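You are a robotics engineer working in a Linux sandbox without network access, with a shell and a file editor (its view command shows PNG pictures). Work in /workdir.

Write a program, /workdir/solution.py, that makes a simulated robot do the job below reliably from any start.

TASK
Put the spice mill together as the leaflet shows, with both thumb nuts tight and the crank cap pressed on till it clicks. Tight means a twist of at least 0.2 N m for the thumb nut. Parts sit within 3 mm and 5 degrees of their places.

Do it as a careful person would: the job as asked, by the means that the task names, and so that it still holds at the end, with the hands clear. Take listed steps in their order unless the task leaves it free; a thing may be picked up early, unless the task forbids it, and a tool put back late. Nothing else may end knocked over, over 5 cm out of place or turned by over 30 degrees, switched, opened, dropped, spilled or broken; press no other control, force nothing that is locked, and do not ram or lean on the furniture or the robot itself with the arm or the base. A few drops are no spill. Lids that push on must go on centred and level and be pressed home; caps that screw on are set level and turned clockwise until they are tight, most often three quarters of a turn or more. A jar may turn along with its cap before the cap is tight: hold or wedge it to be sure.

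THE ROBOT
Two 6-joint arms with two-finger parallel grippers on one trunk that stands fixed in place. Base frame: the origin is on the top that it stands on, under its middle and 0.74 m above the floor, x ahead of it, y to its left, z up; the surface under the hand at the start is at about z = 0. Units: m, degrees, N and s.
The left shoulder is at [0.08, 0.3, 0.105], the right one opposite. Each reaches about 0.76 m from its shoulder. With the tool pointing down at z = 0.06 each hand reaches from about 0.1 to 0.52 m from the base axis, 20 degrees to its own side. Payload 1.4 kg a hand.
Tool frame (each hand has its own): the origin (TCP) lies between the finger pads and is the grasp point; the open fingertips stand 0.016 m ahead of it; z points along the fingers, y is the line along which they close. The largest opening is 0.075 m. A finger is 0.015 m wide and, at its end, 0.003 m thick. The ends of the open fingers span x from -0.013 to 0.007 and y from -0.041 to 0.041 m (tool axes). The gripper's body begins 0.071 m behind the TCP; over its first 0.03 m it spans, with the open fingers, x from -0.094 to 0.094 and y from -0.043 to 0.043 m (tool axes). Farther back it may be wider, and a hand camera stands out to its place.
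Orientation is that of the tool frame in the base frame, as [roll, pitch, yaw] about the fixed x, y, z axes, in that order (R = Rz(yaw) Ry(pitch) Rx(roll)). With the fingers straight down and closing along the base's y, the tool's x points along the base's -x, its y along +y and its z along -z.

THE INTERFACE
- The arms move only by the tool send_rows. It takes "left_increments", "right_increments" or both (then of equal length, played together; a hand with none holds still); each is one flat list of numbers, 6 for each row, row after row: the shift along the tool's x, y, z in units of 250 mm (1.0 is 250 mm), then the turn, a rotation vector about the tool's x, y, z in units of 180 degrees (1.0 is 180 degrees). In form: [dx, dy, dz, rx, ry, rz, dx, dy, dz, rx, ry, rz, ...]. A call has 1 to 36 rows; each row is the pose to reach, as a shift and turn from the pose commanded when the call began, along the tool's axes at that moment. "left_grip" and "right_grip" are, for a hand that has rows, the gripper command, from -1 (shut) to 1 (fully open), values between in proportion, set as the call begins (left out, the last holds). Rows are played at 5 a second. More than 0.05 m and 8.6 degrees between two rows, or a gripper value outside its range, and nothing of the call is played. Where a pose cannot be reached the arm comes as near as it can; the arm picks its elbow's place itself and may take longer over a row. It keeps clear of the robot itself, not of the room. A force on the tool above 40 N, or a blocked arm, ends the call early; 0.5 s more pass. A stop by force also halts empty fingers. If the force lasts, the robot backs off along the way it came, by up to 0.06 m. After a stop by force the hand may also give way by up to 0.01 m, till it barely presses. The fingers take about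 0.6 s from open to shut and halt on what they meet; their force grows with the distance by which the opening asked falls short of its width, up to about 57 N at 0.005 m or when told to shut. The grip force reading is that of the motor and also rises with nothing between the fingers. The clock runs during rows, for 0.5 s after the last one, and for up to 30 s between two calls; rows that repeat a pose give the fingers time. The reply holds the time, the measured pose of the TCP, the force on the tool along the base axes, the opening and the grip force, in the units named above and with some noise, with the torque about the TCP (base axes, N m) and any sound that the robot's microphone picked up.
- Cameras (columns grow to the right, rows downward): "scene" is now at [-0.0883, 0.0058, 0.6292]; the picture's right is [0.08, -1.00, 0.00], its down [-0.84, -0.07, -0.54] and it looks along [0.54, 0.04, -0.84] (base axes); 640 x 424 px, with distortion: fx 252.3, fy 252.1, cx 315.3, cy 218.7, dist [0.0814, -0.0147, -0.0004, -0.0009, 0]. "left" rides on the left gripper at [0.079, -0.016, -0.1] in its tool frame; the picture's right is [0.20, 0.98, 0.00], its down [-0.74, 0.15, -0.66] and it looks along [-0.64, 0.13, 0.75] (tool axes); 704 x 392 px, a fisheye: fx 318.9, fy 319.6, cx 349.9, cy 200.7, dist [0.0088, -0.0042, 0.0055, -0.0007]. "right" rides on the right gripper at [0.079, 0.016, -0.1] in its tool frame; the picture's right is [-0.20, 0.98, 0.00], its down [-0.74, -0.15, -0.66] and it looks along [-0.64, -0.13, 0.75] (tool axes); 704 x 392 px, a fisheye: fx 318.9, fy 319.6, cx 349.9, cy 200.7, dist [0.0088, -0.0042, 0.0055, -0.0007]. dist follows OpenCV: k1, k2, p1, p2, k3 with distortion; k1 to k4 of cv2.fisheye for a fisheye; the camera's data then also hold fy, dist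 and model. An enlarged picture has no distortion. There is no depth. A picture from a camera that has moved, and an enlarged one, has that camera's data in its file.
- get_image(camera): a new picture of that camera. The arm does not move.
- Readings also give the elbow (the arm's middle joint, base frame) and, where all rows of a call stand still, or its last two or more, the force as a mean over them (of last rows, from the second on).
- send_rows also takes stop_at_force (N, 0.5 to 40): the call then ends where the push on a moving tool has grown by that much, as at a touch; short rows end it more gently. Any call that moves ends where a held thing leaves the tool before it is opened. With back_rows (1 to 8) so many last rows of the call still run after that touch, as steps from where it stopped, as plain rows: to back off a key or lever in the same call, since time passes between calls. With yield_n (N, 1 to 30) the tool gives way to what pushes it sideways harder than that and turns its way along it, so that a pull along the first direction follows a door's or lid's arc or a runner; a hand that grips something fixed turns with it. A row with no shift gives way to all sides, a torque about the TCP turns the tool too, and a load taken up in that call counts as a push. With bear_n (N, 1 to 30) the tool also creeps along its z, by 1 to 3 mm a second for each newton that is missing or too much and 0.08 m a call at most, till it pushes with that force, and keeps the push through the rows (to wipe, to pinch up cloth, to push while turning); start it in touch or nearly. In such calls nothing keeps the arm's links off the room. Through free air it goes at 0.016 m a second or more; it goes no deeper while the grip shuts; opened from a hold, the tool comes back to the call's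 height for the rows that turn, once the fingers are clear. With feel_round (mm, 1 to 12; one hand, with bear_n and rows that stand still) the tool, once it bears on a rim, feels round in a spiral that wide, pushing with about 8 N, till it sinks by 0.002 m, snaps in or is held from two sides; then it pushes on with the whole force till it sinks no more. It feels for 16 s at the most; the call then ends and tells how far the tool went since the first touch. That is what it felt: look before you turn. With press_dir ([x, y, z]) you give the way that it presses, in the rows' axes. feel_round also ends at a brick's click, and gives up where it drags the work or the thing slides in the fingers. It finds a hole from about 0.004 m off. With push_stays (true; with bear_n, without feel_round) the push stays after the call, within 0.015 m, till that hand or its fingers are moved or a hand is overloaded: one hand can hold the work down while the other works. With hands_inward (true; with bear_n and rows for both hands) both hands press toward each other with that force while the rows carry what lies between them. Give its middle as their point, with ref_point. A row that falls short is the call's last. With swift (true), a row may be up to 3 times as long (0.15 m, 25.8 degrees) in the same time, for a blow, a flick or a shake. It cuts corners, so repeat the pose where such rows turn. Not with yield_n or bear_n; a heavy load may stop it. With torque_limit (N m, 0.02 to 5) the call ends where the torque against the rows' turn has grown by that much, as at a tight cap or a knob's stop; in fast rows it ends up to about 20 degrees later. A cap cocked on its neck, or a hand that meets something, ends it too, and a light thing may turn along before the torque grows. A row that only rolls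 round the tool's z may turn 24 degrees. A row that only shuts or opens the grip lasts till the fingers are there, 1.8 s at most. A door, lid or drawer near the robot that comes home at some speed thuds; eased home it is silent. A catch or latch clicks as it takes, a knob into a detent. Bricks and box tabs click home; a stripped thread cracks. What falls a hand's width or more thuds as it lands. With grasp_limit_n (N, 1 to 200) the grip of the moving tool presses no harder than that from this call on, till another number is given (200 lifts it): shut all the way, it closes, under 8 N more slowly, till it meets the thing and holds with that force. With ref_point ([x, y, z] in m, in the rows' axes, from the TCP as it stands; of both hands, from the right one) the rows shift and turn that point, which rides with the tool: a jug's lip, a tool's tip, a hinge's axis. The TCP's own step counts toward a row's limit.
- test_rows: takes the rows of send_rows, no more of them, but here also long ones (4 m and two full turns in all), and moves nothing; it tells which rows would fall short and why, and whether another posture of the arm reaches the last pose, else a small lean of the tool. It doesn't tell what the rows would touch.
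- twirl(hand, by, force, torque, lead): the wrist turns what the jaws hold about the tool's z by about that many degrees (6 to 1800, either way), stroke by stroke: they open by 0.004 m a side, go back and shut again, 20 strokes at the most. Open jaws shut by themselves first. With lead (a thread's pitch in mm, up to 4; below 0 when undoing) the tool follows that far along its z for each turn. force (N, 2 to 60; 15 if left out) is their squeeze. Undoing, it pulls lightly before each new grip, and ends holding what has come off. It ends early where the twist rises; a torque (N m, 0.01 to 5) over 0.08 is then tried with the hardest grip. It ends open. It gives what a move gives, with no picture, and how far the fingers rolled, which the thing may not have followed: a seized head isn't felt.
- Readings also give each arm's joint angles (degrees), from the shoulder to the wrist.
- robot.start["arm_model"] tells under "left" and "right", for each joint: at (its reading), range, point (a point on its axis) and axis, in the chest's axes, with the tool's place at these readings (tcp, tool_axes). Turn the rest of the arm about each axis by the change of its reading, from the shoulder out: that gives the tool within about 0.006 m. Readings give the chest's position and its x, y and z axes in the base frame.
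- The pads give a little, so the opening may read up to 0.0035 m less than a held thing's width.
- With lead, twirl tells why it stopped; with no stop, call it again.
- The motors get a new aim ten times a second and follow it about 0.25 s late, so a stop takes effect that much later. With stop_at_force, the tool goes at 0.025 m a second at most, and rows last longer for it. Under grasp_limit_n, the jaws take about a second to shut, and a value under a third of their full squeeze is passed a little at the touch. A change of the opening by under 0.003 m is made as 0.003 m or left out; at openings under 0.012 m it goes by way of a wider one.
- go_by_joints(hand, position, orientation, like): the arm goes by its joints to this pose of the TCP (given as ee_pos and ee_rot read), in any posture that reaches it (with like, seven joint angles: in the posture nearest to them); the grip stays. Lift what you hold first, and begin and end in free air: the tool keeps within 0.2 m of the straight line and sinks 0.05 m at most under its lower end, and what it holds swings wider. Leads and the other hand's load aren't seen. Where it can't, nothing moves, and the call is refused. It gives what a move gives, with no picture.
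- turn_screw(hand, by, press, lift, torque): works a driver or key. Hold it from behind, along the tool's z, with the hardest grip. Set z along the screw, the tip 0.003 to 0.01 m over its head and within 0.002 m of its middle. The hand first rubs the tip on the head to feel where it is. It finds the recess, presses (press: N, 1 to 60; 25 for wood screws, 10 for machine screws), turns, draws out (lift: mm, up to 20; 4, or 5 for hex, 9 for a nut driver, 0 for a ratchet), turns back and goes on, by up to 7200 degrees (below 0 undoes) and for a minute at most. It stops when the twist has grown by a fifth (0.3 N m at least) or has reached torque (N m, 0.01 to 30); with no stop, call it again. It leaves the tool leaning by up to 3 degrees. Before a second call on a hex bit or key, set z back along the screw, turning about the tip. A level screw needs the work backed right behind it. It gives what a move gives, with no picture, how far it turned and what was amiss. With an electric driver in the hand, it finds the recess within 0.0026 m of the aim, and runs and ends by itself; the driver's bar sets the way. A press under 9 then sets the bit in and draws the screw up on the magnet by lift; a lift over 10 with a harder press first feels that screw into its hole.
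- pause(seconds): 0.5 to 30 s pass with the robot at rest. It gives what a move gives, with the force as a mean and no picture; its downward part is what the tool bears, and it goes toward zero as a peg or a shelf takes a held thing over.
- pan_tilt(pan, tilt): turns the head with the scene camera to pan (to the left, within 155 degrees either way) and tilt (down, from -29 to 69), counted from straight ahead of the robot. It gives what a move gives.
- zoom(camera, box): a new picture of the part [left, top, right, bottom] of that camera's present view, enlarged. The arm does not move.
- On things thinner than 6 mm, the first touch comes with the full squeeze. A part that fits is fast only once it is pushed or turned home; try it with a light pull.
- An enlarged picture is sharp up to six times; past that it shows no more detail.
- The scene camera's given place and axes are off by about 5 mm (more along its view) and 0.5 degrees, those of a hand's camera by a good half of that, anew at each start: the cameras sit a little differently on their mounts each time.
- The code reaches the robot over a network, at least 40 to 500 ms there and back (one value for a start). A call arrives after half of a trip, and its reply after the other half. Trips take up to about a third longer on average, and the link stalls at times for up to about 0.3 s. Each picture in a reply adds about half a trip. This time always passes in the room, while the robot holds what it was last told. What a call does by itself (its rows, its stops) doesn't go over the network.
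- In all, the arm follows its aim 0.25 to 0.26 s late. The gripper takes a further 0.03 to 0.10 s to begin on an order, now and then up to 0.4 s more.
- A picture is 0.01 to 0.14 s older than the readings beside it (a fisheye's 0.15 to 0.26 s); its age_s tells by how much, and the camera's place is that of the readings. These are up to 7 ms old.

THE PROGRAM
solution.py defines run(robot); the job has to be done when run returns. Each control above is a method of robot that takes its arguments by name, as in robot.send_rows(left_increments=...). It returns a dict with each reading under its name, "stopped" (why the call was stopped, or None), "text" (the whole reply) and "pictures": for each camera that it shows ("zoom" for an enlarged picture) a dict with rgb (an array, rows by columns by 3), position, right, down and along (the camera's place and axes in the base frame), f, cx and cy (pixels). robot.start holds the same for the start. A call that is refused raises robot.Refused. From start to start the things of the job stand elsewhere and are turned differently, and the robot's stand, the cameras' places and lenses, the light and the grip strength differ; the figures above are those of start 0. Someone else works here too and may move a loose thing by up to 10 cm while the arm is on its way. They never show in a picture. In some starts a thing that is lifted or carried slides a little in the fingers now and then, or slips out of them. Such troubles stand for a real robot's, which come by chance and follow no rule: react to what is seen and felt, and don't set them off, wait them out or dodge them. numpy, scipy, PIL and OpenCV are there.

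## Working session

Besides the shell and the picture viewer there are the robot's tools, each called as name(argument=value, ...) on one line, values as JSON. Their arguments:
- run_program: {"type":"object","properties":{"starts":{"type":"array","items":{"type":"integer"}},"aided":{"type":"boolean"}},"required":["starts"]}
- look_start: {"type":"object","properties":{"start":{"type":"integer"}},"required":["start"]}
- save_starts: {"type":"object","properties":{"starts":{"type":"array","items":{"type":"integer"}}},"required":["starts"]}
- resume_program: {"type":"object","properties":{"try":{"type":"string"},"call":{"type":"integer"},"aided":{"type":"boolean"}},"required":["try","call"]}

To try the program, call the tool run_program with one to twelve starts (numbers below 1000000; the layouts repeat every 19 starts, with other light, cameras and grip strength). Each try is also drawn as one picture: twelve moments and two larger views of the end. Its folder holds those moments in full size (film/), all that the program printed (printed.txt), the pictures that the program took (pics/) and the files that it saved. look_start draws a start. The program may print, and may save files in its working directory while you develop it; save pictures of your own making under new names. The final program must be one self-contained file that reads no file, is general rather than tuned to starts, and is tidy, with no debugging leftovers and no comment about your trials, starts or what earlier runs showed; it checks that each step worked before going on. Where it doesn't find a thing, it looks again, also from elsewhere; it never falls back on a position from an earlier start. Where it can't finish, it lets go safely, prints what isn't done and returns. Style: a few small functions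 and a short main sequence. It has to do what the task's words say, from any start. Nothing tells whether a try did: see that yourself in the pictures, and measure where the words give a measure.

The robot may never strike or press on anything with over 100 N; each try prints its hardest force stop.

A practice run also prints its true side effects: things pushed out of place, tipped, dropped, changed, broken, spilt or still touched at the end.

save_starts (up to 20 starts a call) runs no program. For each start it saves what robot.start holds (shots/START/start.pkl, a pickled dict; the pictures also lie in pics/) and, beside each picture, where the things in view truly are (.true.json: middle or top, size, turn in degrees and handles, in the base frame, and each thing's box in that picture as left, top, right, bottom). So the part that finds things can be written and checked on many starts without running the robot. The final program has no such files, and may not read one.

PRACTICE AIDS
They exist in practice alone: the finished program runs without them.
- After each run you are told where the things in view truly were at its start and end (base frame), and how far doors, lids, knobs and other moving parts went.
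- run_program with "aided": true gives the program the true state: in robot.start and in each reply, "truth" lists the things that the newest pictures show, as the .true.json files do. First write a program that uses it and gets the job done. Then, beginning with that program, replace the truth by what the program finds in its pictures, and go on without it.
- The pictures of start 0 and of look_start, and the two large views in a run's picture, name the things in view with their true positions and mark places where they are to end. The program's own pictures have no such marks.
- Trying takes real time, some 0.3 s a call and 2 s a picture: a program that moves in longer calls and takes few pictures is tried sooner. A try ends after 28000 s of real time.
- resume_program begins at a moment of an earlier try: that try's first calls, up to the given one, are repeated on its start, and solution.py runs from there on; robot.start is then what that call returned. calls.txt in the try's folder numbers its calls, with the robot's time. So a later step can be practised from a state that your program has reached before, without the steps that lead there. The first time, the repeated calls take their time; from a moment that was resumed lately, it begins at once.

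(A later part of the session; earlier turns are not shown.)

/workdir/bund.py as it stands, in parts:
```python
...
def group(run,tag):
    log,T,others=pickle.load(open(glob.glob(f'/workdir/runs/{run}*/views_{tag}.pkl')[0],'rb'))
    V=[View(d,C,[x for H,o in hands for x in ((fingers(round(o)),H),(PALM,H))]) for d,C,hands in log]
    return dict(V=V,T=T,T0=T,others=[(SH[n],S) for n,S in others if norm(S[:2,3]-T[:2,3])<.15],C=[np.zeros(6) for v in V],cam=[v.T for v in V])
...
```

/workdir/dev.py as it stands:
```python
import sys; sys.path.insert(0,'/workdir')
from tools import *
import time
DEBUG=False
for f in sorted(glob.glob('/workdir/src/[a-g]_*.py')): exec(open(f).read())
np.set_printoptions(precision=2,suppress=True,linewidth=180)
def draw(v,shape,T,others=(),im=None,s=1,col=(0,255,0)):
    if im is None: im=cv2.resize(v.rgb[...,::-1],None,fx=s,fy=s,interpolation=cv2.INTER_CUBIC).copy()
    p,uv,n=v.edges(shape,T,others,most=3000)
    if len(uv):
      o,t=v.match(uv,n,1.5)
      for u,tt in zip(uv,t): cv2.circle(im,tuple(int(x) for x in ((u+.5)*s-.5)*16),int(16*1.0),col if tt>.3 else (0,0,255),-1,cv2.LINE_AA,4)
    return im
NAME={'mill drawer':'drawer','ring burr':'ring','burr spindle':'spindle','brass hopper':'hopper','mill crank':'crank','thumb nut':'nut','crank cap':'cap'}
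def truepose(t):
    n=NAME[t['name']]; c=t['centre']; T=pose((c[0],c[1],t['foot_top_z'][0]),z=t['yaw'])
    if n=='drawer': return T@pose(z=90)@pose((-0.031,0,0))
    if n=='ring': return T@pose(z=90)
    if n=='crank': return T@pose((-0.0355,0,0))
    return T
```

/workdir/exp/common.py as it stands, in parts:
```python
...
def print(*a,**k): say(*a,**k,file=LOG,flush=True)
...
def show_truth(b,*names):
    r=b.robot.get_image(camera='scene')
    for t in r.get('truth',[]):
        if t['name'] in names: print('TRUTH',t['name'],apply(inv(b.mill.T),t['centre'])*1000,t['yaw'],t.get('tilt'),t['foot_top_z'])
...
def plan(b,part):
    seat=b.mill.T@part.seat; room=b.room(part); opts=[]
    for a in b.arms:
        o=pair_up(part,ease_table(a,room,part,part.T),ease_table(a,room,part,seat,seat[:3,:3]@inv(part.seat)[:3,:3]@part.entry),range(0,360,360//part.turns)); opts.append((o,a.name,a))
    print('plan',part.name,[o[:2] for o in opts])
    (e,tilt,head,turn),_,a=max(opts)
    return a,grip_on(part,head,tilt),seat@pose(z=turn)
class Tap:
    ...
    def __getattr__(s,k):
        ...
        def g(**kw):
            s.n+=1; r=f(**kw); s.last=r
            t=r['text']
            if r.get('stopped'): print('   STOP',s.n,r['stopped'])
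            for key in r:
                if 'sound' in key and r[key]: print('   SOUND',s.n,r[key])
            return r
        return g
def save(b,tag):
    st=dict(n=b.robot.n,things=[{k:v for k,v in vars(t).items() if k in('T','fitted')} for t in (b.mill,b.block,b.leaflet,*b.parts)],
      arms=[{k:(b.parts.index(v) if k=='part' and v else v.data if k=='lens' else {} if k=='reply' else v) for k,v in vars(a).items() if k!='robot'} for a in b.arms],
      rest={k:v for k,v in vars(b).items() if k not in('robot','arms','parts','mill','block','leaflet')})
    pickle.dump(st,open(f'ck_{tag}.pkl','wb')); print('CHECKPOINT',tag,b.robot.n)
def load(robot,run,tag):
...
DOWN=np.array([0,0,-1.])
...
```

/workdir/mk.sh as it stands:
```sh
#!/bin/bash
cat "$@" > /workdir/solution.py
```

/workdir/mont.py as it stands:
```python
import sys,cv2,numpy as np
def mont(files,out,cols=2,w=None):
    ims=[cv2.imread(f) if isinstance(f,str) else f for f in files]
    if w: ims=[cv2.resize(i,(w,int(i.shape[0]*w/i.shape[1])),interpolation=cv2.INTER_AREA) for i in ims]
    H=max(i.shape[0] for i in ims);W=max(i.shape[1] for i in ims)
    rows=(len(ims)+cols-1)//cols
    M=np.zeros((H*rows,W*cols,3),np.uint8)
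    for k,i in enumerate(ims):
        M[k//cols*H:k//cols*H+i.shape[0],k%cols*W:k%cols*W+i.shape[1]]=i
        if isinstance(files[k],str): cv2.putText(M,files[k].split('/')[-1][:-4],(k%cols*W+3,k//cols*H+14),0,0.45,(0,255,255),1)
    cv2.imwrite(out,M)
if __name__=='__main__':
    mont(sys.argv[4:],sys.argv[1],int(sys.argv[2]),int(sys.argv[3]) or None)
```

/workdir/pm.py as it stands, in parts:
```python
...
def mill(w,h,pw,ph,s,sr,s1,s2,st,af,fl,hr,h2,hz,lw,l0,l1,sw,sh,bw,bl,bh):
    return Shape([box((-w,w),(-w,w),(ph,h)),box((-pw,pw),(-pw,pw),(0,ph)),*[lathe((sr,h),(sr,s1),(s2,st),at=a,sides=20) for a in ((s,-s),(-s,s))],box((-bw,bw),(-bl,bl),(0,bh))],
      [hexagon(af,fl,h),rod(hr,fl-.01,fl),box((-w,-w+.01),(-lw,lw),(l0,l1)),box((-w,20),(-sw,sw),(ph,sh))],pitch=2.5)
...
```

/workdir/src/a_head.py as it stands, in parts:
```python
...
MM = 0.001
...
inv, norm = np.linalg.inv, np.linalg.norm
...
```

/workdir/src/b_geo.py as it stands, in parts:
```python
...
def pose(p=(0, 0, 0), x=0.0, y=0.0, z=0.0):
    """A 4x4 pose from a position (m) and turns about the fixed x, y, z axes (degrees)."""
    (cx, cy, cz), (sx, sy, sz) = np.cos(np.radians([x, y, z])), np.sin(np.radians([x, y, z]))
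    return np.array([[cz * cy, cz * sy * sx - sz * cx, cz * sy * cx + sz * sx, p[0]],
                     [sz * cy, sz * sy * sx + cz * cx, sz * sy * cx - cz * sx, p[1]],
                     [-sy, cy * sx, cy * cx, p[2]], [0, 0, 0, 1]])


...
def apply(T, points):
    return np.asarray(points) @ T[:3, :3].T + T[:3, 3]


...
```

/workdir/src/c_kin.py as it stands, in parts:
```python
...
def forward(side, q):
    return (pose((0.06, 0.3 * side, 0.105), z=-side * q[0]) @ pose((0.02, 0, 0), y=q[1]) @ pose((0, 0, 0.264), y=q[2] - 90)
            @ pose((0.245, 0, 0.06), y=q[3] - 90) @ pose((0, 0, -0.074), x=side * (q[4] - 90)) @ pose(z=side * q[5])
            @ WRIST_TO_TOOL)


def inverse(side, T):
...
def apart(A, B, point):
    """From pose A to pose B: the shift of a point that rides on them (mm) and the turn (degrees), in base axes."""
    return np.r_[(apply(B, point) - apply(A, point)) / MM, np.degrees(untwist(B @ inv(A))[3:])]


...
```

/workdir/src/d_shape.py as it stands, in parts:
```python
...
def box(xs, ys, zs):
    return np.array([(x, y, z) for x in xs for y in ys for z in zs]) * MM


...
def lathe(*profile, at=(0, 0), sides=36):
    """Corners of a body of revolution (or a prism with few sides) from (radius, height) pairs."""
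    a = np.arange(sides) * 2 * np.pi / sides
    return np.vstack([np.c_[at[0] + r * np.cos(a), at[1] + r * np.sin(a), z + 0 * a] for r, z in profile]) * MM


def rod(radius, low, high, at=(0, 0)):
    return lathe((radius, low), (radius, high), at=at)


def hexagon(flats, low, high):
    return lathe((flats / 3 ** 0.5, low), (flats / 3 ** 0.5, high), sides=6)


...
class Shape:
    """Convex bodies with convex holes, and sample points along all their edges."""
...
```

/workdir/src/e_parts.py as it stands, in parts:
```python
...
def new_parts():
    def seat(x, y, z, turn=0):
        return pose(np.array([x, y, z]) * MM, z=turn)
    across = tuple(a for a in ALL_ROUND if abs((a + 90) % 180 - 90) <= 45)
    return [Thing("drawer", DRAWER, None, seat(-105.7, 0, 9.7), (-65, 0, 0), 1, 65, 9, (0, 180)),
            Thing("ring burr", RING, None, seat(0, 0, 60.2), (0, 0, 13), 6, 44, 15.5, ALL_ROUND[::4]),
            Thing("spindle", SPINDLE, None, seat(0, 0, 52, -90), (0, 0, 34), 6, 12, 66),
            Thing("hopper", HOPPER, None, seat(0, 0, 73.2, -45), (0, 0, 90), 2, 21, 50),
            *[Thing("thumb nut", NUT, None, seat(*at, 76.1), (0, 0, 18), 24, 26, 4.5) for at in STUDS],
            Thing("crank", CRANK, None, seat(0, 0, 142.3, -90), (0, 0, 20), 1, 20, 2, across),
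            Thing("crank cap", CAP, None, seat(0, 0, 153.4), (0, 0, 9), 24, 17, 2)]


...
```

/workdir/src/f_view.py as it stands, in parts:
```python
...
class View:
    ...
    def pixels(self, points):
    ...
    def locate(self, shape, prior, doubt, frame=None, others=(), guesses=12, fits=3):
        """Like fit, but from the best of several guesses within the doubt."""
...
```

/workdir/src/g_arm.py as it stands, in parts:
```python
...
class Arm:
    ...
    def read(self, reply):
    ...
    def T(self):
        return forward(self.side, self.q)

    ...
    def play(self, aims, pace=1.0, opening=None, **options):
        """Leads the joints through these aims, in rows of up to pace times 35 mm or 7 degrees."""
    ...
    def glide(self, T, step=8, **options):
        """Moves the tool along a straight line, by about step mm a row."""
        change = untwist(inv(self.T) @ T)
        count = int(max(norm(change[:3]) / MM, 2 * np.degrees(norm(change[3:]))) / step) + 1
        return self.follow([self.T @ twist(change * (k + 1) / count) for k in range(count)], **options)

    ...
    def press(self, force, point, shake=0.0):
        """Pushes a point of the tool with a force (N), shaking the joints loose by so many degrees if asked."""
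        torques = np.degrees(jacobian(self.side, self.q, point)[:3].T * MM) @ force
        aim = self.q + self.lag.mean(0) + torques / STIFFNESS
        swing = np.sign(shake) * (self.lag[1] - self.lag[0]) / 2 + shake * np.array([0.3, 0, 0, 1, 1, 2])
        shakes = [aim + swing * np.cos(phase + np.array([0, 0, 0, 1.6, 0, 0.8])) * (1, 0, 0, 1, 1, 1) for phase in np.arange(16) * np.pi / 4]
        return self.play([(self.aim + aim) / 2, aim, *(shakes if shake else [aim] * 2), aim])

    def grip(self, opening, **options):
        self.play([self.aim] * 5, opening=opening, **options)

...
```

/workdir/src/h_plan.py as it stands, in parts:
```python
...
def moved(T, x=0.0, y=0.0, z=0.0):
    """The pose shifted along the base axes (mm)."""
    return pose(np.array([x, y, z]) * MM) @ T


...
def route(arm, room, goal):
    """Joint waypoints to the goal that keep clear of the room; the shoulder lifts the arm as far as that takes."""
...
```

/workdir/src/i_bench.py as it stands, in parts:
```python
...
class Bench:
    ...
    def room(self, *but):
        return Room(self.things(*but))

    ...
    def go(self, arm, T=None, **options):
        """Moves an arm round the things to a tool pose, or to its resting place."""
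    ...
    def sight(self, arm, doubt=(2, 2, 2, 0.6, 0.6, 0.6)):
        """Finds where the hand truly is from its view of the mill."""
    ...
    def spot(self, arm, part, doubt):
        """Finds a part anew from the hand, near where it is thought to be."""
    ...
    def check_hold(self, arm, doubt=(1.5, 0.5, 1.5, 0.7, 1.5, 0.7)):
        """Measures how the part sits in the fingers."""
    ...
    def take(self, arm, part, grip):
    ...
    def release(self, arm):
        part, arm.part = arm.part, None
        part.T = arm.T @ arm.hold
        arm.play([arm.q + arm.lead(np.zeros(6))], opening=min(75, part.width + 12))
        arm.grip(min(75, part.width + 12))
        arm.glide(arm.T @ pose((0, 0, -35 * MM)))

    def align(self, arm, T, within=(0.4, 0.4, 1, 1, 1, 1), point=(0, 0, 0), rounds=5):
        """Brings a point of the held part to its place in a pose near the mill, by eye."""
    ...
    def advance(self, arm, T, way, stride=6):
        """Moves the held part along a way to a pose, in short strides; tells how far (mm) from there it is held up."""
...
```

View /workdir/tmp/a.png

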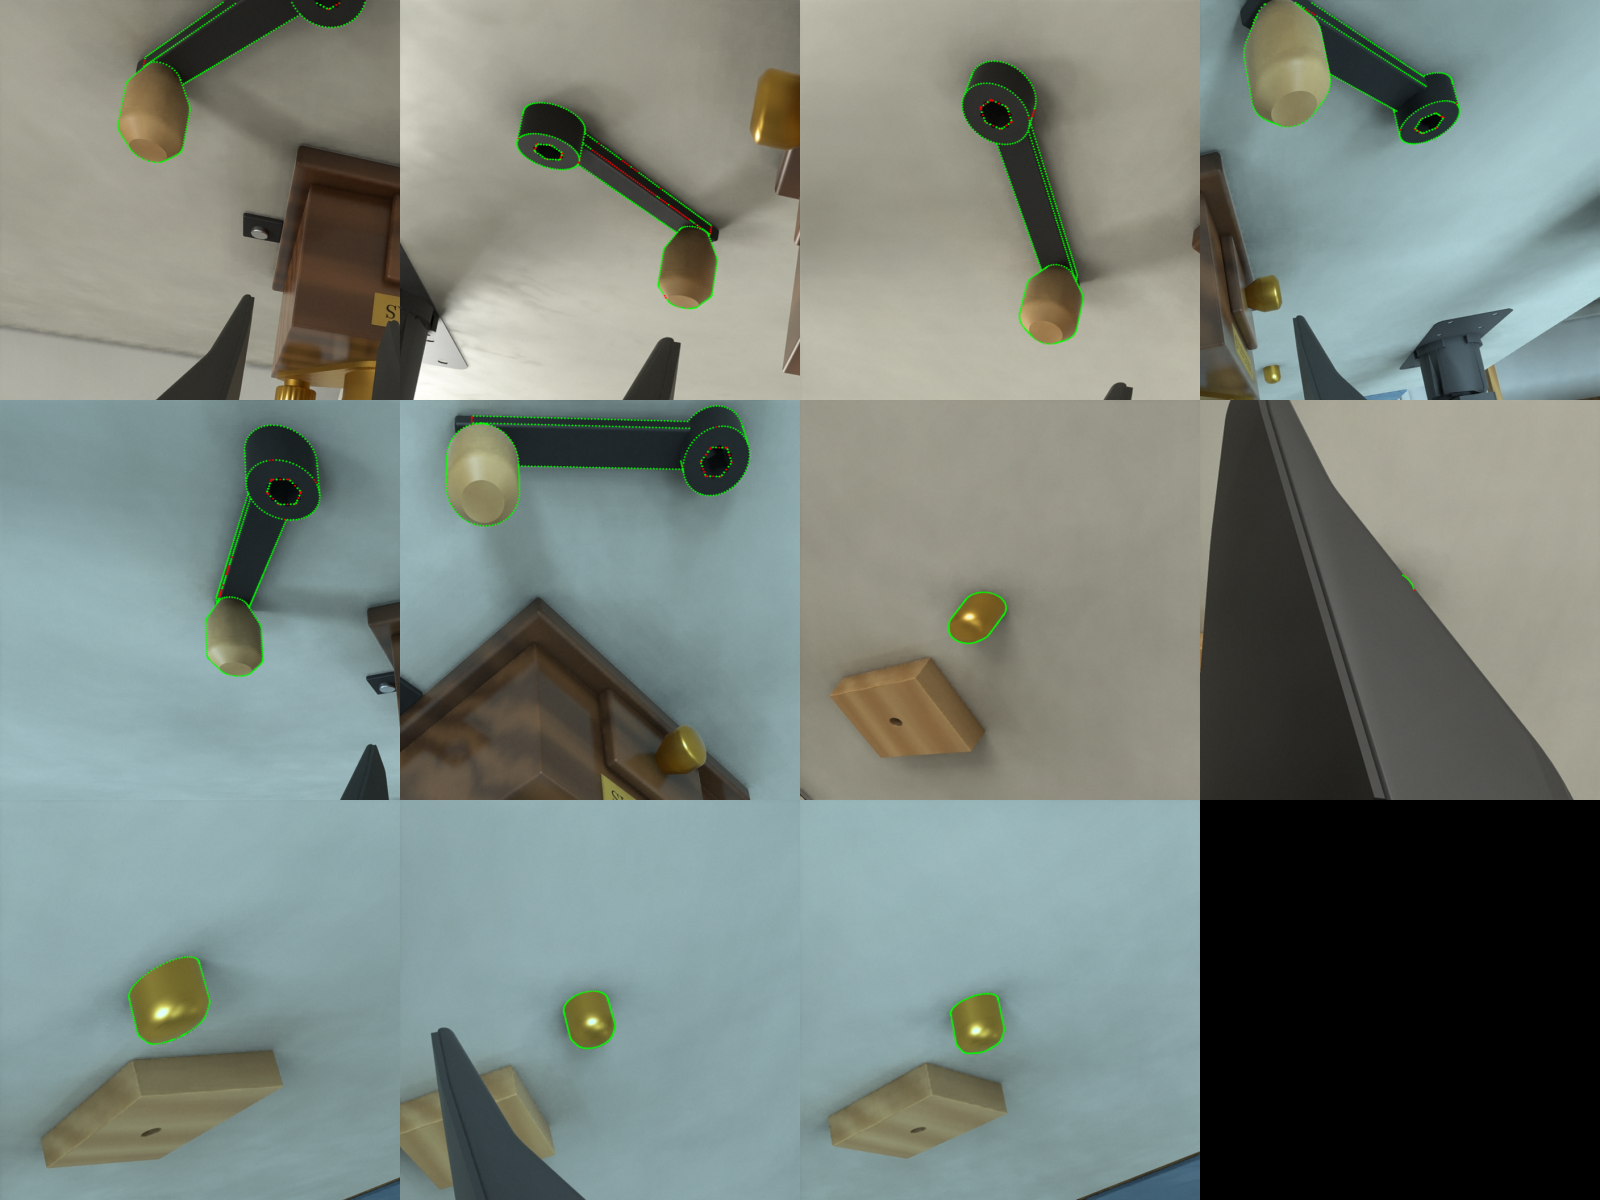

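```bash
cd /workdir && cat > tmp/f2.py <<'EOF'
import sys; sys.path.insert(0,'/workdir')
from bund import *
def crank(t=0,hx=8.6):
    return Shape([rod(9.97, 0, 10.95), box((0, 76), (-5.9, 5.9), (.6, 4.3)), lathe((5.8, 4.3), (10.4, 13.7), (10.4, 27.6), (6, 32.7), at=(70, 0))], [apply(pose(z=t),hexagon(hx, 10.94, 10.95))], pitch=.7)
g=group('029','crank0'); ims=[]
for t in (0,30):
  for v in [g['V'][k] for k in (2,3,4,5)]:
    sh=crank(t); T,q=v.locate(sh,g['T'],(5,5,3,1,1,2)); print(t,q)
    im=draw(v,sh,T,s=4); u=((v.pixels(apply(T,(0,0,.011)))+.5)*4).astype(int); im=np.pad(im,((200,200),(200,200),(0,0)))[u[1]:u[1]+400,u[0]:u[0]+400]
    ims.append(cv2.convertScaleAbs(im,alpha=2.5))
from mont import mont
mont(ims,'tmp/a.png',4,400)
EOF
rm -f tmp/a.png; python3 tmp/f2.py
```

```text
0 0.8504580628643705
0 0.8127210329395766
0 0.8240232503899624
0 0.8642061293772572
30 0.9109537831787775
30 0.86179363157317
30 0.8881140144049106
30 0.9323960640738967
```

View /workdir/tmp/a.png

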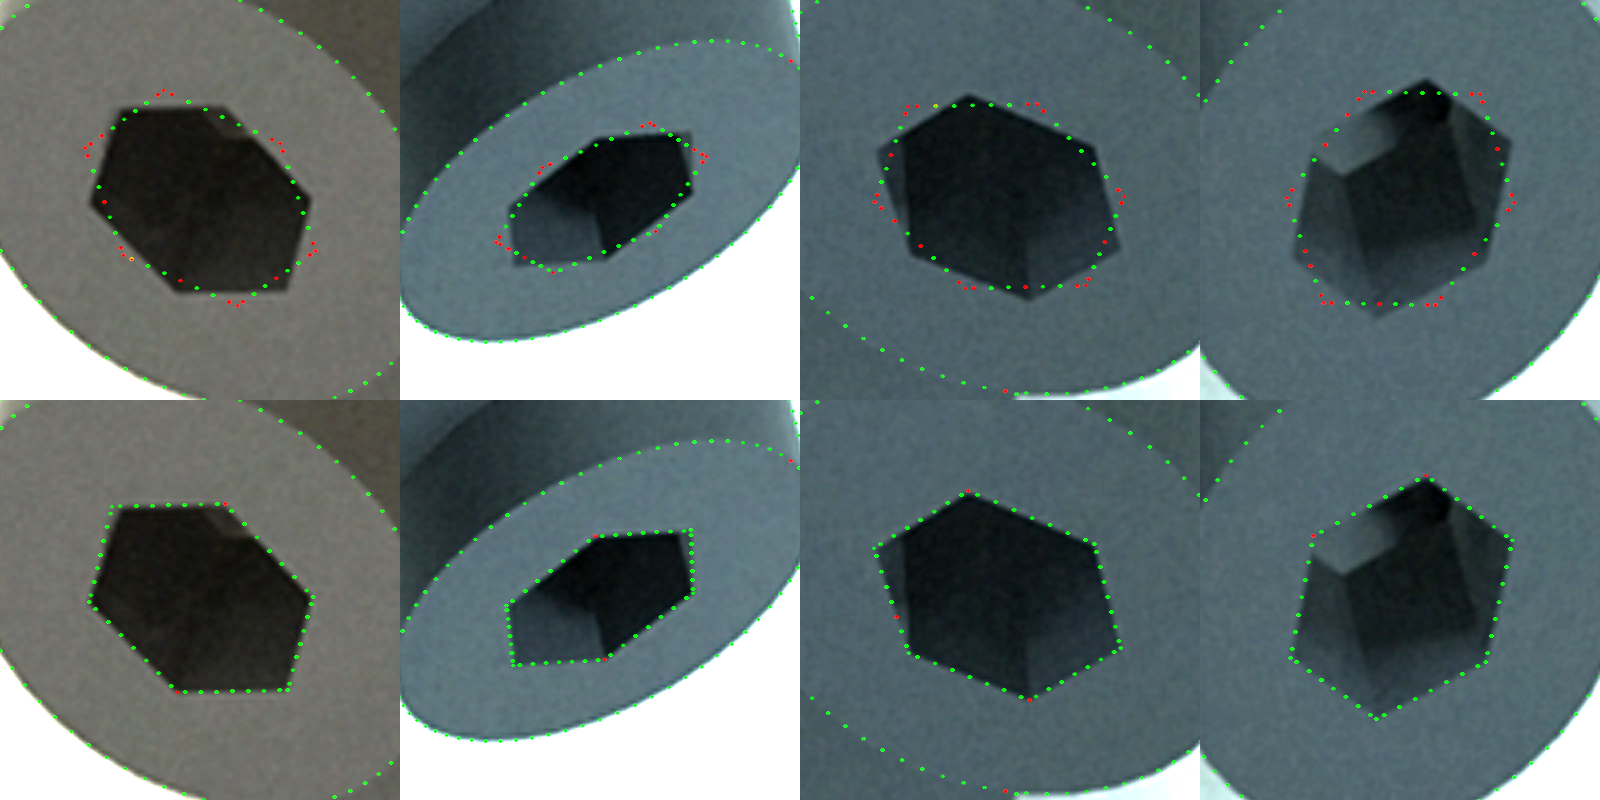

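```bash
cd /workdir && python3 - <<'EOF'
import re
s=open('src/e_parts.py').read()
a=s.index('CRANK = '); b=s.index('PALM = ')
s=s[:a]+'''CRANK = Shape([rod(9.97, 0, 10.95), box((0, 76), (-5.9, 5.9), (0.6, 4.3)),
               lathe((5.8, 4.3), (10.4, 13.7), (10.4, 27.6), (6, 32.7), at=(70, 0))],
              [apply(pose(z=30), hexagon(8.6, 10.94, 10.95))], pitch=1)
CAP = Shape([lathe((8.6, 0), (8.6, 12.6), (7.15, 15.6), (3.8, 17.3), (0.5, 18))], pitch=1)
'''+s[b:]
s=s.replace('seat(0, 0, 52, -90)','seat(0, 0, 52)')
open('src/e_parts.py','w').write(s)
EOF
cat > exp/e13.py <<'EOF'
def run(robot):
    b=load(robot,'029','nuts'); sp=b.parts[2]; sp.T=b.mill.T@sp.seat
    part=b.parts[6]; a,grip,seat=plan(b,part); b.take(a,part,grip)
    b.go(a,moved(seat,z=45)@inv(a.hold)); b.sight(a); b.spot(a,sp,(1.2,1.2,.3,.05,.05,15)); b.sight(a); b.spot(a,sp,(1.2,1.2,.3,.05,.05,15)); print('spindle',apart(b.mill.T@sp.seat,sp.T,(0,0,.1)))
    seat=sp.T@pose((0,0,.0903),z=-90)
    b.align(a,moved(seat,z=22),(.4,.4,1,.7,.7,1.5)); save(b,'crank_over')
    print(b.advance(a,moved(seat,z=-1),DOWN,5)); b.check_hold(a); b.sight(a); print(apart(seat,a.T@a.hold,(0,0,0))); show_truth(b,'mill crank','burr spindle')
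    b.release(a); b.spot(a,part,(1.5,1.5,1.5,1,1,3)); print(apart(b.mill.T@part.seat,part.T,(0,0,0))); b.go(a); show_truth(b,'mill crank','burr spindle'); save(b,'crank')
    part=b.parts[7]; a,grip,seat=plan(b,part); b.take(a,part,grip)
    b.go(a,moved(seat,z=35)@inv(a.hold)); b.sight(a); b.spot(a,sp,(1.2,1.2,.3,.05,.05,1)); print('spindle',apart(b.mill.T@sp.seat,sp.T,(0,0,.1)))
    seat=moved(seat,*((sp.T-seat)[:2,3]/MM))
    b.align(a,moved(seat,z=11),(.4,.4,1,.7,.7,20)); save(b,'cap_over')
    print(b.advance(a,moved(seat,z=3),DOWN,4)); show_truth(b,'crank cap')
    for f in (8,14,20,26):
        a.press(DOWN*f,a.hold[:3,3]); print(f,apart(seat,a.T@a.hold,(0,0,0)),a.force,[k for k in b.robot.last if k not in ('text',) and not k.startswith(('left','right'))],b.robot.last['text'].split('\n')[-2:]); show_truth(b,'crank cap')
    a.press(DOWN*0,a.hold[:3,3]); b.release(a); b.go(a); show_truth(b,'crank cap','mill crank')
EOF
./mk.sh src/[a-j]_*.py exp/common.py exp/e13.py
```

```text
(no output)
```

resume_program(try="029_start3", call=698, aided=true)

```text
start 3: the program crashed; ended at 1674 s after 14 calls; force stops 0; side effects: mill crank is still touched; picture: runs/030_start3/film.png
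truly, at the start (base frame, m): mill drawer middle [0.306, 0.155, 0.02], turned -95.0 degrees; ring burr middle [0.147, 0.193, 0.013], turned -107.0 degrees; burr spindle middle [0.334, 0.295, 0.063], turned -103.0 degrees; brass hopper middle [0.427, -0.169, 0.032], turned 39.0 degrees; mill crank middle [0.198, -0.121, 0.016], turned -44.0 degrees; thumb nut middle [0.211, 0.078, 0.009], turned 63.0 degrees; thumb nut middle [0.42, -0.364, 0.009], turned -179.0 degrees; crank cap middle [0.255, 0.261, 0.009], turned 131.0 degrees; spindle block middle [0.334, 0.295, 0.008], turned -103.0 degrees; leaflet middle [0.578, 0.182, 0.133], turned -97.0 degrees
truly, at the end (base frame, m): mill drawer middle [0.29, -0.019, 0.029], turned -90.0 degrees; ring burr middle [0.325, -0.02, 0.073], turned -150.0 degrees; burr spindle middle [0.324, -0.02, 0.107], turned -152.0 degrees; brass hopper middle [0.324, -0.02, 0.106], turned 135.0 degrees; mill crank middle [0.191, -0.128, 0.041], turned -59.0 degrees; thumb nut middle [0.376, -0.071, 0.086], turned -9.0 degrees; thumb nut middle [0.274, 0.031, 0.086], turned -173.0 degrees; crank cap middle [0.255, 0.261, 0.009], turned 131.0 degrees; spindle block middle [0.332, 0.295, 0.008], turned -103.0 degrees
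Traceback (most recent call last):
  File "solution.py", line 958, in run
    part=b.parts[6]; a,grip,seat=plan(b,part); b.take(a,part,grip)
                                               ~~~~~~^^^^^^^^^^^^^
  File "solution.py", line 764, in take
    self.check_hold(arm)
    ~~~~~~~~~~~~~~~^^^^^
  File "solution.py", line 748, in check_hold
    raise Trouble(f"the {part.name} sits askew in the fingers")
<run_path>.Trouble: the crank sits askew in the fingers
```

```bash
cd /workdir; cat runs/030_start3/log.txt; cat runs/030_start3/printed.txt | tail
```

```text
plan crank [((np.float64(5.635479349257421), 24, 0, 0), 'left'), ((np.float64(6.949449926659497), 16, 135, 0), 'right')]
  spot crank 0.92 [ 2.07  2.85 -0.09  0.25  0.37  0.01] #1
  spot crank 0.92 [ 0.09  0.39  0.41  0.12  0.   -0.02] #2
  hold crank 16.8 0.33 [ 0.88 -0.15  0.9  -0.04 -0.15 -0.03] #3
  File "solution.py", line 958, in run
    part=b.parts[6]; a,grip,seat=plan(b,part); b.take(a,part,grip)
                                               ~~~~~~^^^^^^^^^^^^^
  File "solution.py", line 764, in take
    self.check_hold(arm)
    ~~~~~~~~~~~~~~~^^^^^
  File "solution.py", line 748, in check_hold
    raise Trouble(f"the {part.name} sits askew in the fingers")
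<run_path>.Trouble: the crank sits askew in the fingers
```

```bash
cd /workdir && rm -f tmp/a.png; python3 mont.py tmp/a.png 3 520 runs/030_start3/d00*.jpg
```

```text
(no output)
```

View /workdir/tmp/a.png

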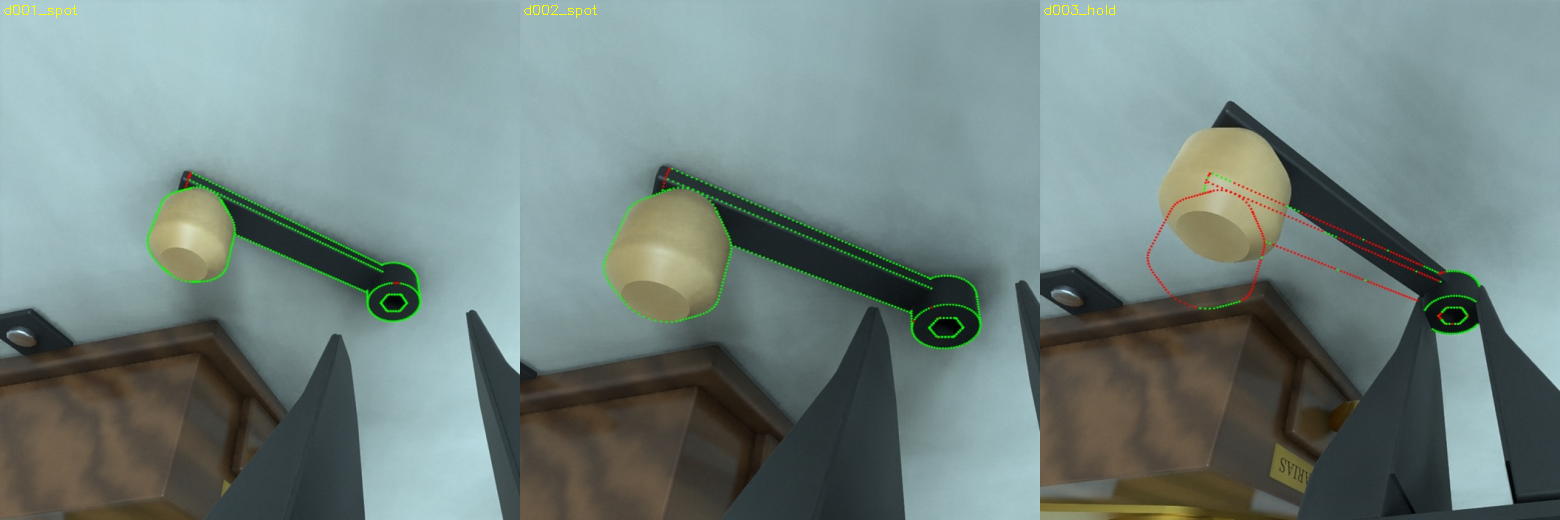

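```bash
cd /workdir && sed -i 's/<= 45)$/<= 15)/; s/box((0, 76), (-5.9/box((0, 78.5), (-5.9/' src/e_parts.py && grep -n "across =" src/e_parts.py && ./mk.sh src/[a-j]_*.py exp/common.py exp/e13.py
```

```text
47:    across = tuple(a for a in ALL_ROUND if abs((a + 90) % 180 - 90) <= 15)
```

resume_program(try="029_start3", call=698, aided=true)

```text
start 3: the program crashed; ended at 1654 s after 2 calls; force stops 0; side effects: none; picture: runs/031_start3/film.png
truly, at the start (base frame, m): mill drawer middle [0.306, 0.155, 0.02], turned -95.0 degrees; ring burr middle [0.147, 0.193, 0.013], turned -107.0 degrees; burr spindle middle [0.334, 0.295, 0.063], turned -103.0 degrees; brass hopper middle [0.427, -0.169, 0.032], turned 39.0 degrees; mill crank middle [0.198, -0.121, 0.016], turned -44.0 degrees; thumb nut middle [0.211, 0.078, 0.009], turned 63.0 degrees; thumb nut middle [0.42, -0.364, 0.009], turned -179.0 degrees; crank cap middle [0.255, 0.261, 0.009], turned 131.0 degrees; spindle block middle [0.334, 0.295, 0.008], turned -103.0 degrees; leaflet middle [0.578, 0.182, 0.133], turned -97.0 degrees
truly, at the end (base frame, m): mill drawer middle [0.29, -0.019, 0.029], turned -90.0 degrees; brass hopper middle [0.324, -0.02, 0.106], turned 135.0 degrees; mill crank middle [0.198, -0.121, 0.016], turned -44.0 degrees; thumb nut middle [0.376, -0.071, 0.086], turned -9.0 degrees; crank cap middle [0.255, 0.261, 0.009], turned 131.0 degrees
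Traceback (most recent call last):
  File "solution.py", line 958, in run
    part=b.parts[6]; a,grip,seat=plan(b,part); b.take(a,part,grip)
                                               ~~~~~~^^^^^^^^^^^^^
  File "solution.py", line 754, in take
    raise Trouble(f"the {part.name} is not where it was")
<run_path>.Trouble: the crank is not where it was
```

```bash
cd /workdir; cat runs/031_start3/log.txt
```

```text
plan crank [((np.float64(5.635479349257421), 24, 0, 0), 'left'), ((np.float64(5.12197749222603), 24, 165, 0), 'right')]
  spot crank 0.00 [-15.99 -11.29  -1.21   0.     0.    -0.  ] #1
```

```bash
cd /workdir && rm -f tmp/a.png; ls runs/031_start3 runs/031_start3/film runs/031_start3/pics; tail -3 runs/031_start3/calls.txt | cut -c1-300; python3 mont.py tmp/a.png 2 700 runs/031_start3/d00*.jpg $(ls runs/031_start3/film/* | tail -3)
```

```text
runs/031_start3:
calls.txt
d001_spot.jpg
film
film.png
lag.txt
log.txt
pics
printed.txt
solution.py

runs/031_start3/film:
00_1644s.png
01_1644s.png
02_1644s.png
03_1644s.png
04_1644s.png
05_1644s.png
06_1654s.png
07_1654s.png
08_1654s.png
09_1654s.png
10_1654s.png
11_1654s.png

runs/031_start3/pics:
774_zoom.json
774_zoom.png
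698 1648.0 s send_rows
699 1652.9 s send_rows
700 1653.3 s zoom
```

View /workdir/tmp/a.png

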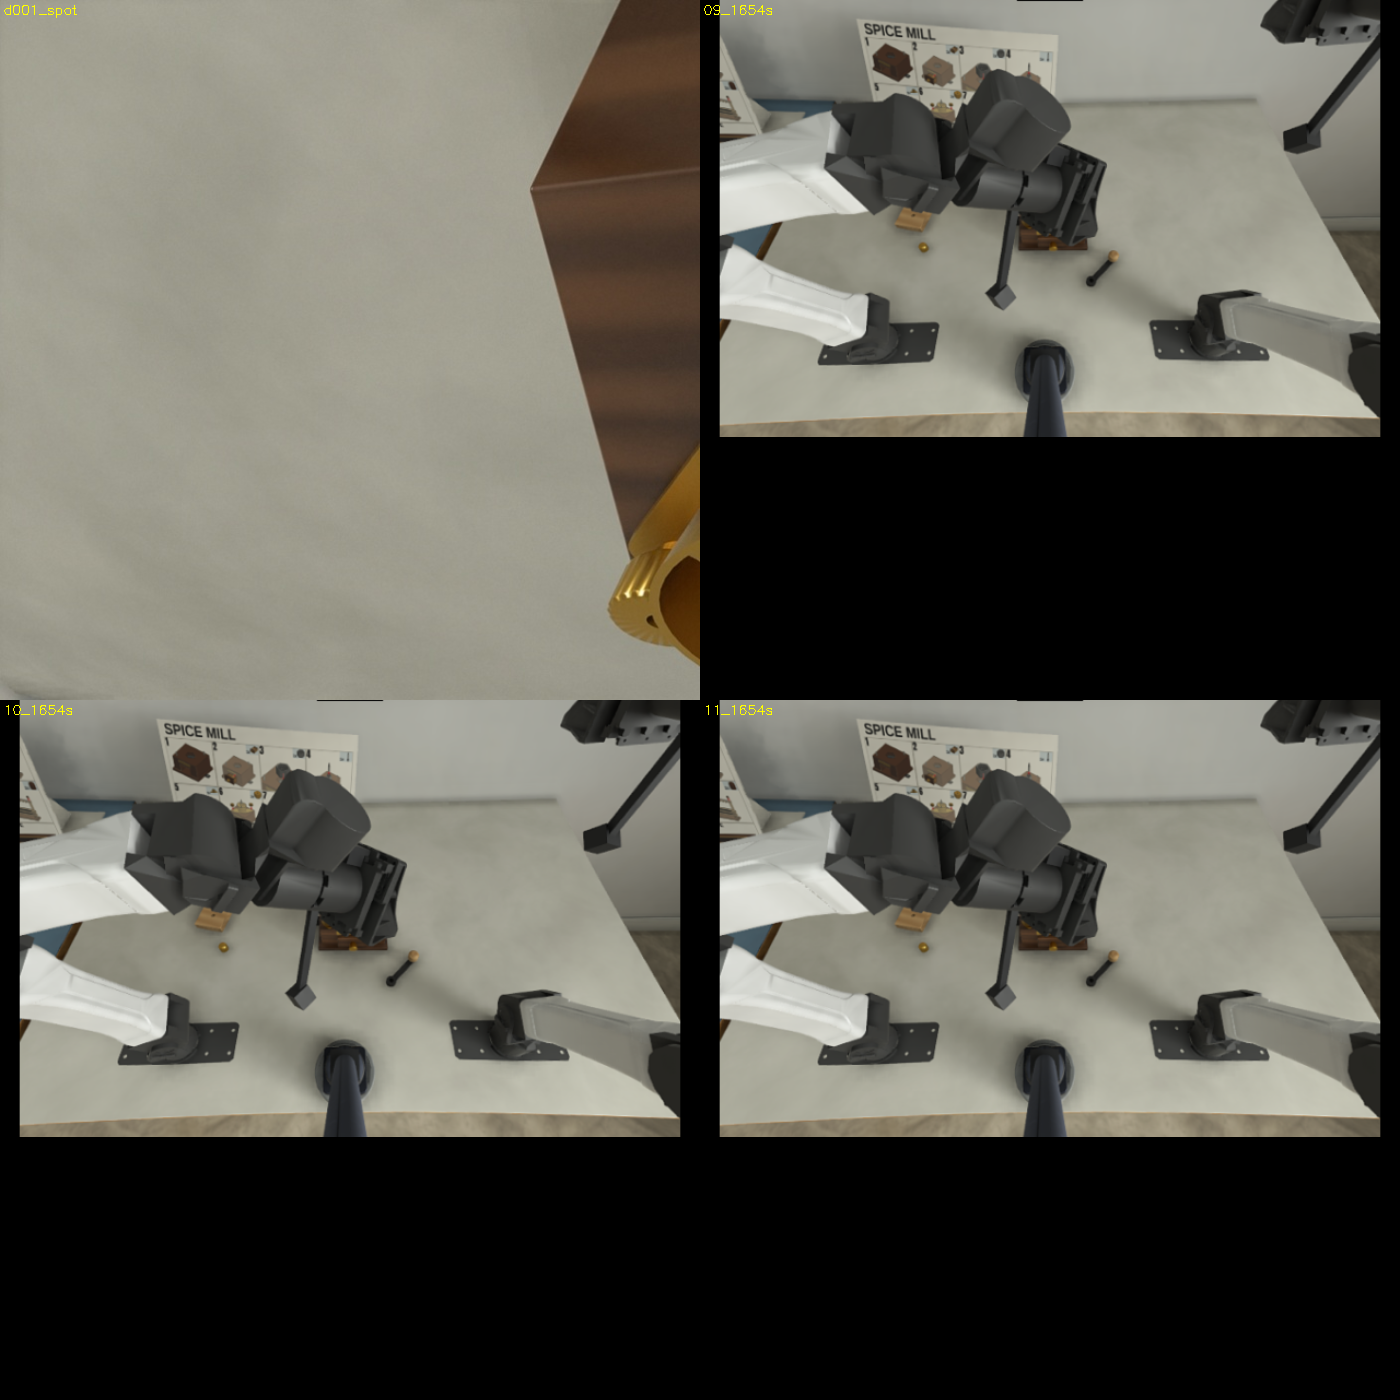

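```bash
cd /workdir && cat runs/031_start3/lag.txt; cat > exp/e14.py <<'EOF'
def run(robot):
    b=load(robot,'029','nuts'); sp=b.parts[2]; sp.T=b.mill.T@sp.seat
    part=b.parts[6]; a,grip,seat=plan(b,part); print(a.q,inverse(a.side,part.T@grip@pose((0,0,-.045))),route(a,b.room(),inverse(a.side,part.T@grip@pose((0,0,-.045)))))
    b.go(a,part.T@grip@pose((0,0,-.045))); print(b.robot.last['text']); print(a.q,a.aim)
EOF
./mk.sh src/[a-j]_*.py exp/common.py exp/e14.py
```

```text
go 1 - -70.4 -9.0 75.5 70.7 15.1 -13.1 74.8 -14.0 97.6 46.5 99.6 30.9 77.67 19.29 98.3 44.32 103.39 30.71 0.5 0.8 0.4
```

resume_program(try="029_start3", call=698, aided=true)

```text
start 3: the program ran to its end; ended at 1653 s after 1 calls; force stops 0; side effects: none; picture: runs/032_start3/film.png
truly, at the start (base frame, m): mill drawer middle [0.306, 0.155, 0.02], turned -95.0 degrees; ring burr middle [0.147, 0.193, 0.013], turned -107.0 degrees; burr spindle middle [0.334, 0.295, 0.063], turned -103.0 degrees; brass hopper middle [0.427, -0.169, 0.032], turned 39.0 degrees; mill crank middle [0.198, -0.121, 0.016], turned -44.0 degrees; thumb nut middle [0.211, 0.078, 0.009], turned 63.0 degrees; thumb nut middle [0.42, -0.364, 0.009], turned -179.0 degrees; crank cap middle [0.255, 0.261, 0.009], turned 131.0 degrees; spindle block middle [0.334, 0.295, 0.008], turned -103.0 degrees; leaflet middle [0.578, 0.182, 0.133], turned -97.0 degrees
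truly, at the end (base frame, m): mill drawer middle [0.29, -0.019, 0.029], turned -90.0 degrees; brass hopper middle [0.324, -0.02, 0.106], turned 135.0 degrees; mill crank middle [0.198, -0.121, 0.016], turned -44.0 degrees; thumb nut middle [0.274, 0.031, 0.086], turned -173.0 degrees; crank cap middle [0.255, 0.261, 0.009], turned 131.0 degrees
```

```bash
cd /workdir && cat runs/032_start3/log.txt
```

```text
plan crank [((np.float64(5.635479349257421), 24, 0, 0), 'left'), ((np.float64(5.12197749222603), 24, 165, 0), 'right')]
[-70.56  -8.91  75.37  69.27  14.22 -13.92] [ 77.32  18.38  98.4   42.8  102.89  30.94] [array([-70.56,  -8.91,  75.37,  69.27,  14.22, -13.92]), array([ 77.32,   2.38,  98.4 ,  42.8 , 102.89,  30.94]), array([ 77.32,  18.38,  98.4 ,  42.8 , 102.89,  30.94])]
time: 1653.0
left_ee_pos: [0.158, -0.0408, 0.2638]
left_ee_rot: [-154.8, 45.4, 151.2]
left_wrist_force: [0.2, 0.4, 0.7]
left_wrist_torque: [0.08, -0.01, -0.01]
left_grip_width: 0.038
left_grasp_force: 0.1
left_joint angles: [74.9, -13.7, 0.0, 97.3, 46.6, 99.8, 30.9]
left_elbow: [0.049, 0.3411, 0.3611]
right_ee_pos: [0.312, -0.2758, 0.4264]
right_ee_rot: [179.3, 70.4, -175.8]
right_wrist_force: [0.1, 1.2, -1.1]
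right_wrist_torque: [0.01, -0.06, -0.08]
right_grip_width: 0.0386
right_grasp_force: 0.1
right_joint angles: [6.1, -27.2, 0.0, 75.2, 61.5, 91.1, 0.7]
right_elbow: [-0.0401, -0.3109, 0.34]
left joints allow a turn about the tool's z of: [150.0, -80.0]
chest position: [0.0, -0.0001, 0.1051]
chest axes: [[1.0, 0.0, 0.0], [0.0, 1.0, 0.0], [0.0, 0.0, 1.0]]
head pan, tilt: [-0.1, 58.0]
[ 74.45 -13.72  97.36  44.79  98.54  30.05] [ 77.39  19.3   98.35  42.55 102.35  30.  ]
```

```bash
cd /workdir && tail -24 runs/029_start3/lag.txt | awk '{printf "%s %s | ",$1,$2; for(i=10;i<=15;i++) printf "%7.1f",$i; printf " | "; for(i=16;i<=21;i++) printf "%7.1f",$i; print ""}'; sed -n 650,700p runs/029_start3/calls.txt | tr '\n' ';'
```

```text
follow 1 |    56.4   16.0   91.3   72.5  114.8   86.2 |    56.5   16.7   90.5   73.7  115.8   87.3
settle 1 |    56.4   16.0   91.3   73.1  114.8   86.9 |    56.7   15.8   91.0   74.4  116.0   88.0
grip 1 |    56.4   16.0   91.3   73.3  115.2   87.1 |    56.7   15.8   91.0   74.4  116.0   88.0
follow 1 |    55.2    9.1  100.2   59.2  110.7   57.7 |    55.2    9.1  100.3   59.2  110.7   57.7
grip 1 |    55.3    9.1  100.2   59.3  110.7   58.7 |    55.2    9.1  100.3   59.2  110.7   57.7
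follow 1 |    57.8    7.7   94.4   68.1  111.3   62.9 |    58.3    5.8   93.6   68.3  111.9   62.0
go 1 |     8.7  -27.7   74.6   63.1   95.2    1.4 |     5.0  -26.8   74.0   60.5   89.1   -1.3
go 1 |    80.4   24.3   82.2   67.3  130.0   78.2 |    81.0   23.7   85.1   67.1  131.5   78.2
go 1 |    40.7  -12.1  116.0   49.6   62.8  -40.0 |    40.0  -11.1  116.5   48.9   61.0  -43.1
go 1 |    64.4    5.8   85.3   70.7   92.5    4.8 |    64.6    5.6   85.9   71.0   93.4    4.5
go 1 |     9.0  -27.6   74.3   63.5   93.5    0.9 |     5.0  -26.8   74.0   60.5   89.1   -1.3
go -1 |    24.4  -15.3  127.0   52.3   53.8  -59.0 |    24.6  -14.6  127.2   51.5   52.6  -60.7
go -1 |    73.4   -8.3  121.1   56.3  127.3   68.7 |    73.8   -8.4  120.4   57.4  129.0   69.6
go -1 |    44.3  -21.1  109.0   73.5   84.4  -13.9 |    43.9  -22.1  107.8   75.0   83.3  -15.5
go -1 |     6.1  -26.9   74.6   62.5   91.7    1.2 |     4.7  -27.0   74.2   60.6   91.1    1.4
go 1 |    11.1  -12.1  123.1   61.0   51.7  -74.2 |    11.1   -8.9  122.3   60.5   49.8  -78.3
go 1 |   100.0  -58.0  117.0   79.8  141.5   97.7 |    84.0  -30.8  119.6   74.2  130.7   81.3
go 1 |    87.4  -48.5  118.0   79.0  134.9   86.4 |    83.9  -17.2  119.9   74.0  130.2   80.9
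go 1 |     6.3   -7.2   95.7   84.7   60.3   69.7 |    31.6    7.4   95.4   79.6   89.1   92.7
go 1 |   -70.4   -9.0   75.5   70.7   15.1  -13.1 |     5.0  -26.8   74.0   60.5   92.2   -1.3
go -1 |    77.6   35.4   67.4   68.9  128.1   73.6 |    77.5   35.6   67.5   69.2  129.8   74.3
go -1 |    62.5   17.3   72.8   71.2   90.7    3.4 |    62.3   15.4   73.8   72.4   89.6    1.9
go -1 |    82.0    5.2  101.2   47.8  119.8   44.5 |    82.2    2.8  102.7   46.3  121.3   45.3
go -1 |     6.2  -27.2   75.3   61.5   91.3    1.0 |     4.7  -27.0   74.2   62.7   88.7   -0.6
650 1545.5 s zoom;651 1547.4 s send_rows;652 1549.9 s send_rows;653 1553.2 s send_rows;654 1553.5 s get_image;655 1555.8 s send_rows;656 1558.2 s send_rows;657 1561.5 s send_rows;658 1565.6 s send_rows;659 1566.0 s zoom;660 1567.3 s zoom;661 1572.6 s send_rows;662 1573.0 s zoom;663 1574.2 s zoom;664 1576.9 s send_rows;665 1577.3 s zoom;666 1578.6 s zoom;667 1582.1 s send_rows;668 1585.8 s send_rows;669 1586.1 s zoom;670 1587.4 s zoom;671 1592.8 s send_rows;672 1593.2 s zoom;673 1594.4 s zoom;674 1598.2 s send_rows;675 1598.6 s zoom;676 1599.9 s zoom;677 1603.4 s send_rows;678 1607.1 s send_rows;679 1607.5 s zoom;680 1608.6 s zoom;681 1616.3 s send_rows;682 1617.7 s send_rows;683 1618.1 s zoom;684 1619.3 s zoom;685 1622.8 s send_rows;686 1623.1 s zoom;687 1624.5 s zoom;688 1628.6 s send_rows;689 1632.9 s send_rows;690 1633.3 s zoom;691 1634.5 s zoom;692 1638.0 s send_rows;693 1638.3 s zoom;694 1639.6 s zoom;695 1642.2 s send_rows;696 1642.6 s zoom;697 1643.9 s zoom;698 1648.0 s send_rows;
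```

```bash
cd /workdir && python3 - <<'EOF'
s=open('exp/common.py').read()
s=s.replace("""            for key in r:
                if 'sound' in key and r[key]: print('   SOUND',s.n,r[key])
""","""            for l in t.split('\\n'):
                if not l.startswith(('time','left_','right_','chest','head pan','taken','left joints allow','right joints allow')) and l!=r.get('stopped'): print('   NOTE',s.n,k,l[:300],[x for x in r if not x.startswith(('time','left_','right_','chest','head','text','stopped','pictures','truth'))])
""")
open('exp/common.py','w').write(s)
EOF
cat > exp/e14.py <<'EOF'
def run(robot):
    b=load(robot,'029','nut2_down'); a=b.arms[0]
    a.grip(38,grasp_limit_n=200); a.glide(a.T@pose((0,0,-.035))); b.go(a)
    for q in ((11.1,-8.9,122.3,60.5,49.8,-78.3),(84,-30.8,119.6,74.2,130.7,81.3)):
        T=forward(1,np.array(q)); print(T[:3,3],route(a,b.room(),np.array(q))); b.go(a,T); print(a.q,a.aim); print(b.robot.last['text'])
    a.play([a.aim]*3); print(a.q,a.aim); print(b.robot.last['text'])
EOF
./mk.sh src/[a-j]_*.py exp/common.py exp/e14.py
```

```text
(no output)
```

resume_program(try="029_start3", call=654, aided=true)

```text
start 3: the program ran to its end; ended at 1575 s after 7 calls; force stops 0; side effects: none; picture: runs/033_start3/film.png
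truly, at the start (base frame, m): mill drawer middle [0.306, 0.155, 0.02], turned -95.0 degrees; ring burr middle [0.147, 0.193, 0.013], turned -107.0 degrees; burr spindle middle [0.334, 0.295, 0.063], turned -103.0 degrees; brass hopper middle [0.427, -0.169, 0.032], turned 39.0 degrees; mill crank middle [0.198, -0.121, 0.016], turned -44.0 degrees; thumb nut middle [0.211, 0.078, 0.009], turned 63.0 degrees; thumb nut middle [0.42, -0.364, 0.009], turned -179.0 degrees; crank cap middle [0.255, 0.261, 0.009], turned 131.0 degrees; spindle block middle [0.334, 0.295, 0.008], turned -103.0 degrees; leaflet middle [0.578, 0.182, 0.133], turned -97.0 degrees
truly, at the end (base frame, m): mill drawer middle [0.29, -0.019, 0.029], turned -90.0 degrees; ring burr middle [0.325, -0.02, 0.073], turned -150.0 degrees; burr spindle middle [0.324, -0.02, 0.107], turned -152.0 degrees; brass hopper middle [0.324, -0.02, 0.106], turned 135.0 degrees; mill crank middle [0.198, -0.121, 0.016], turned -44.0 degrees; thumb nut middle [0.376, -0.071, 0.086], turned -9.0 degrees; thumb nut middle [0.274, 0.031, 0.086], turned -173.0 degrees; crank cap middle [0.255, 0.261, 0.009], turned 131.0 degrees; spindle block middle [0.332, 0.295, 0.008], turned -103.0 degrees
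```

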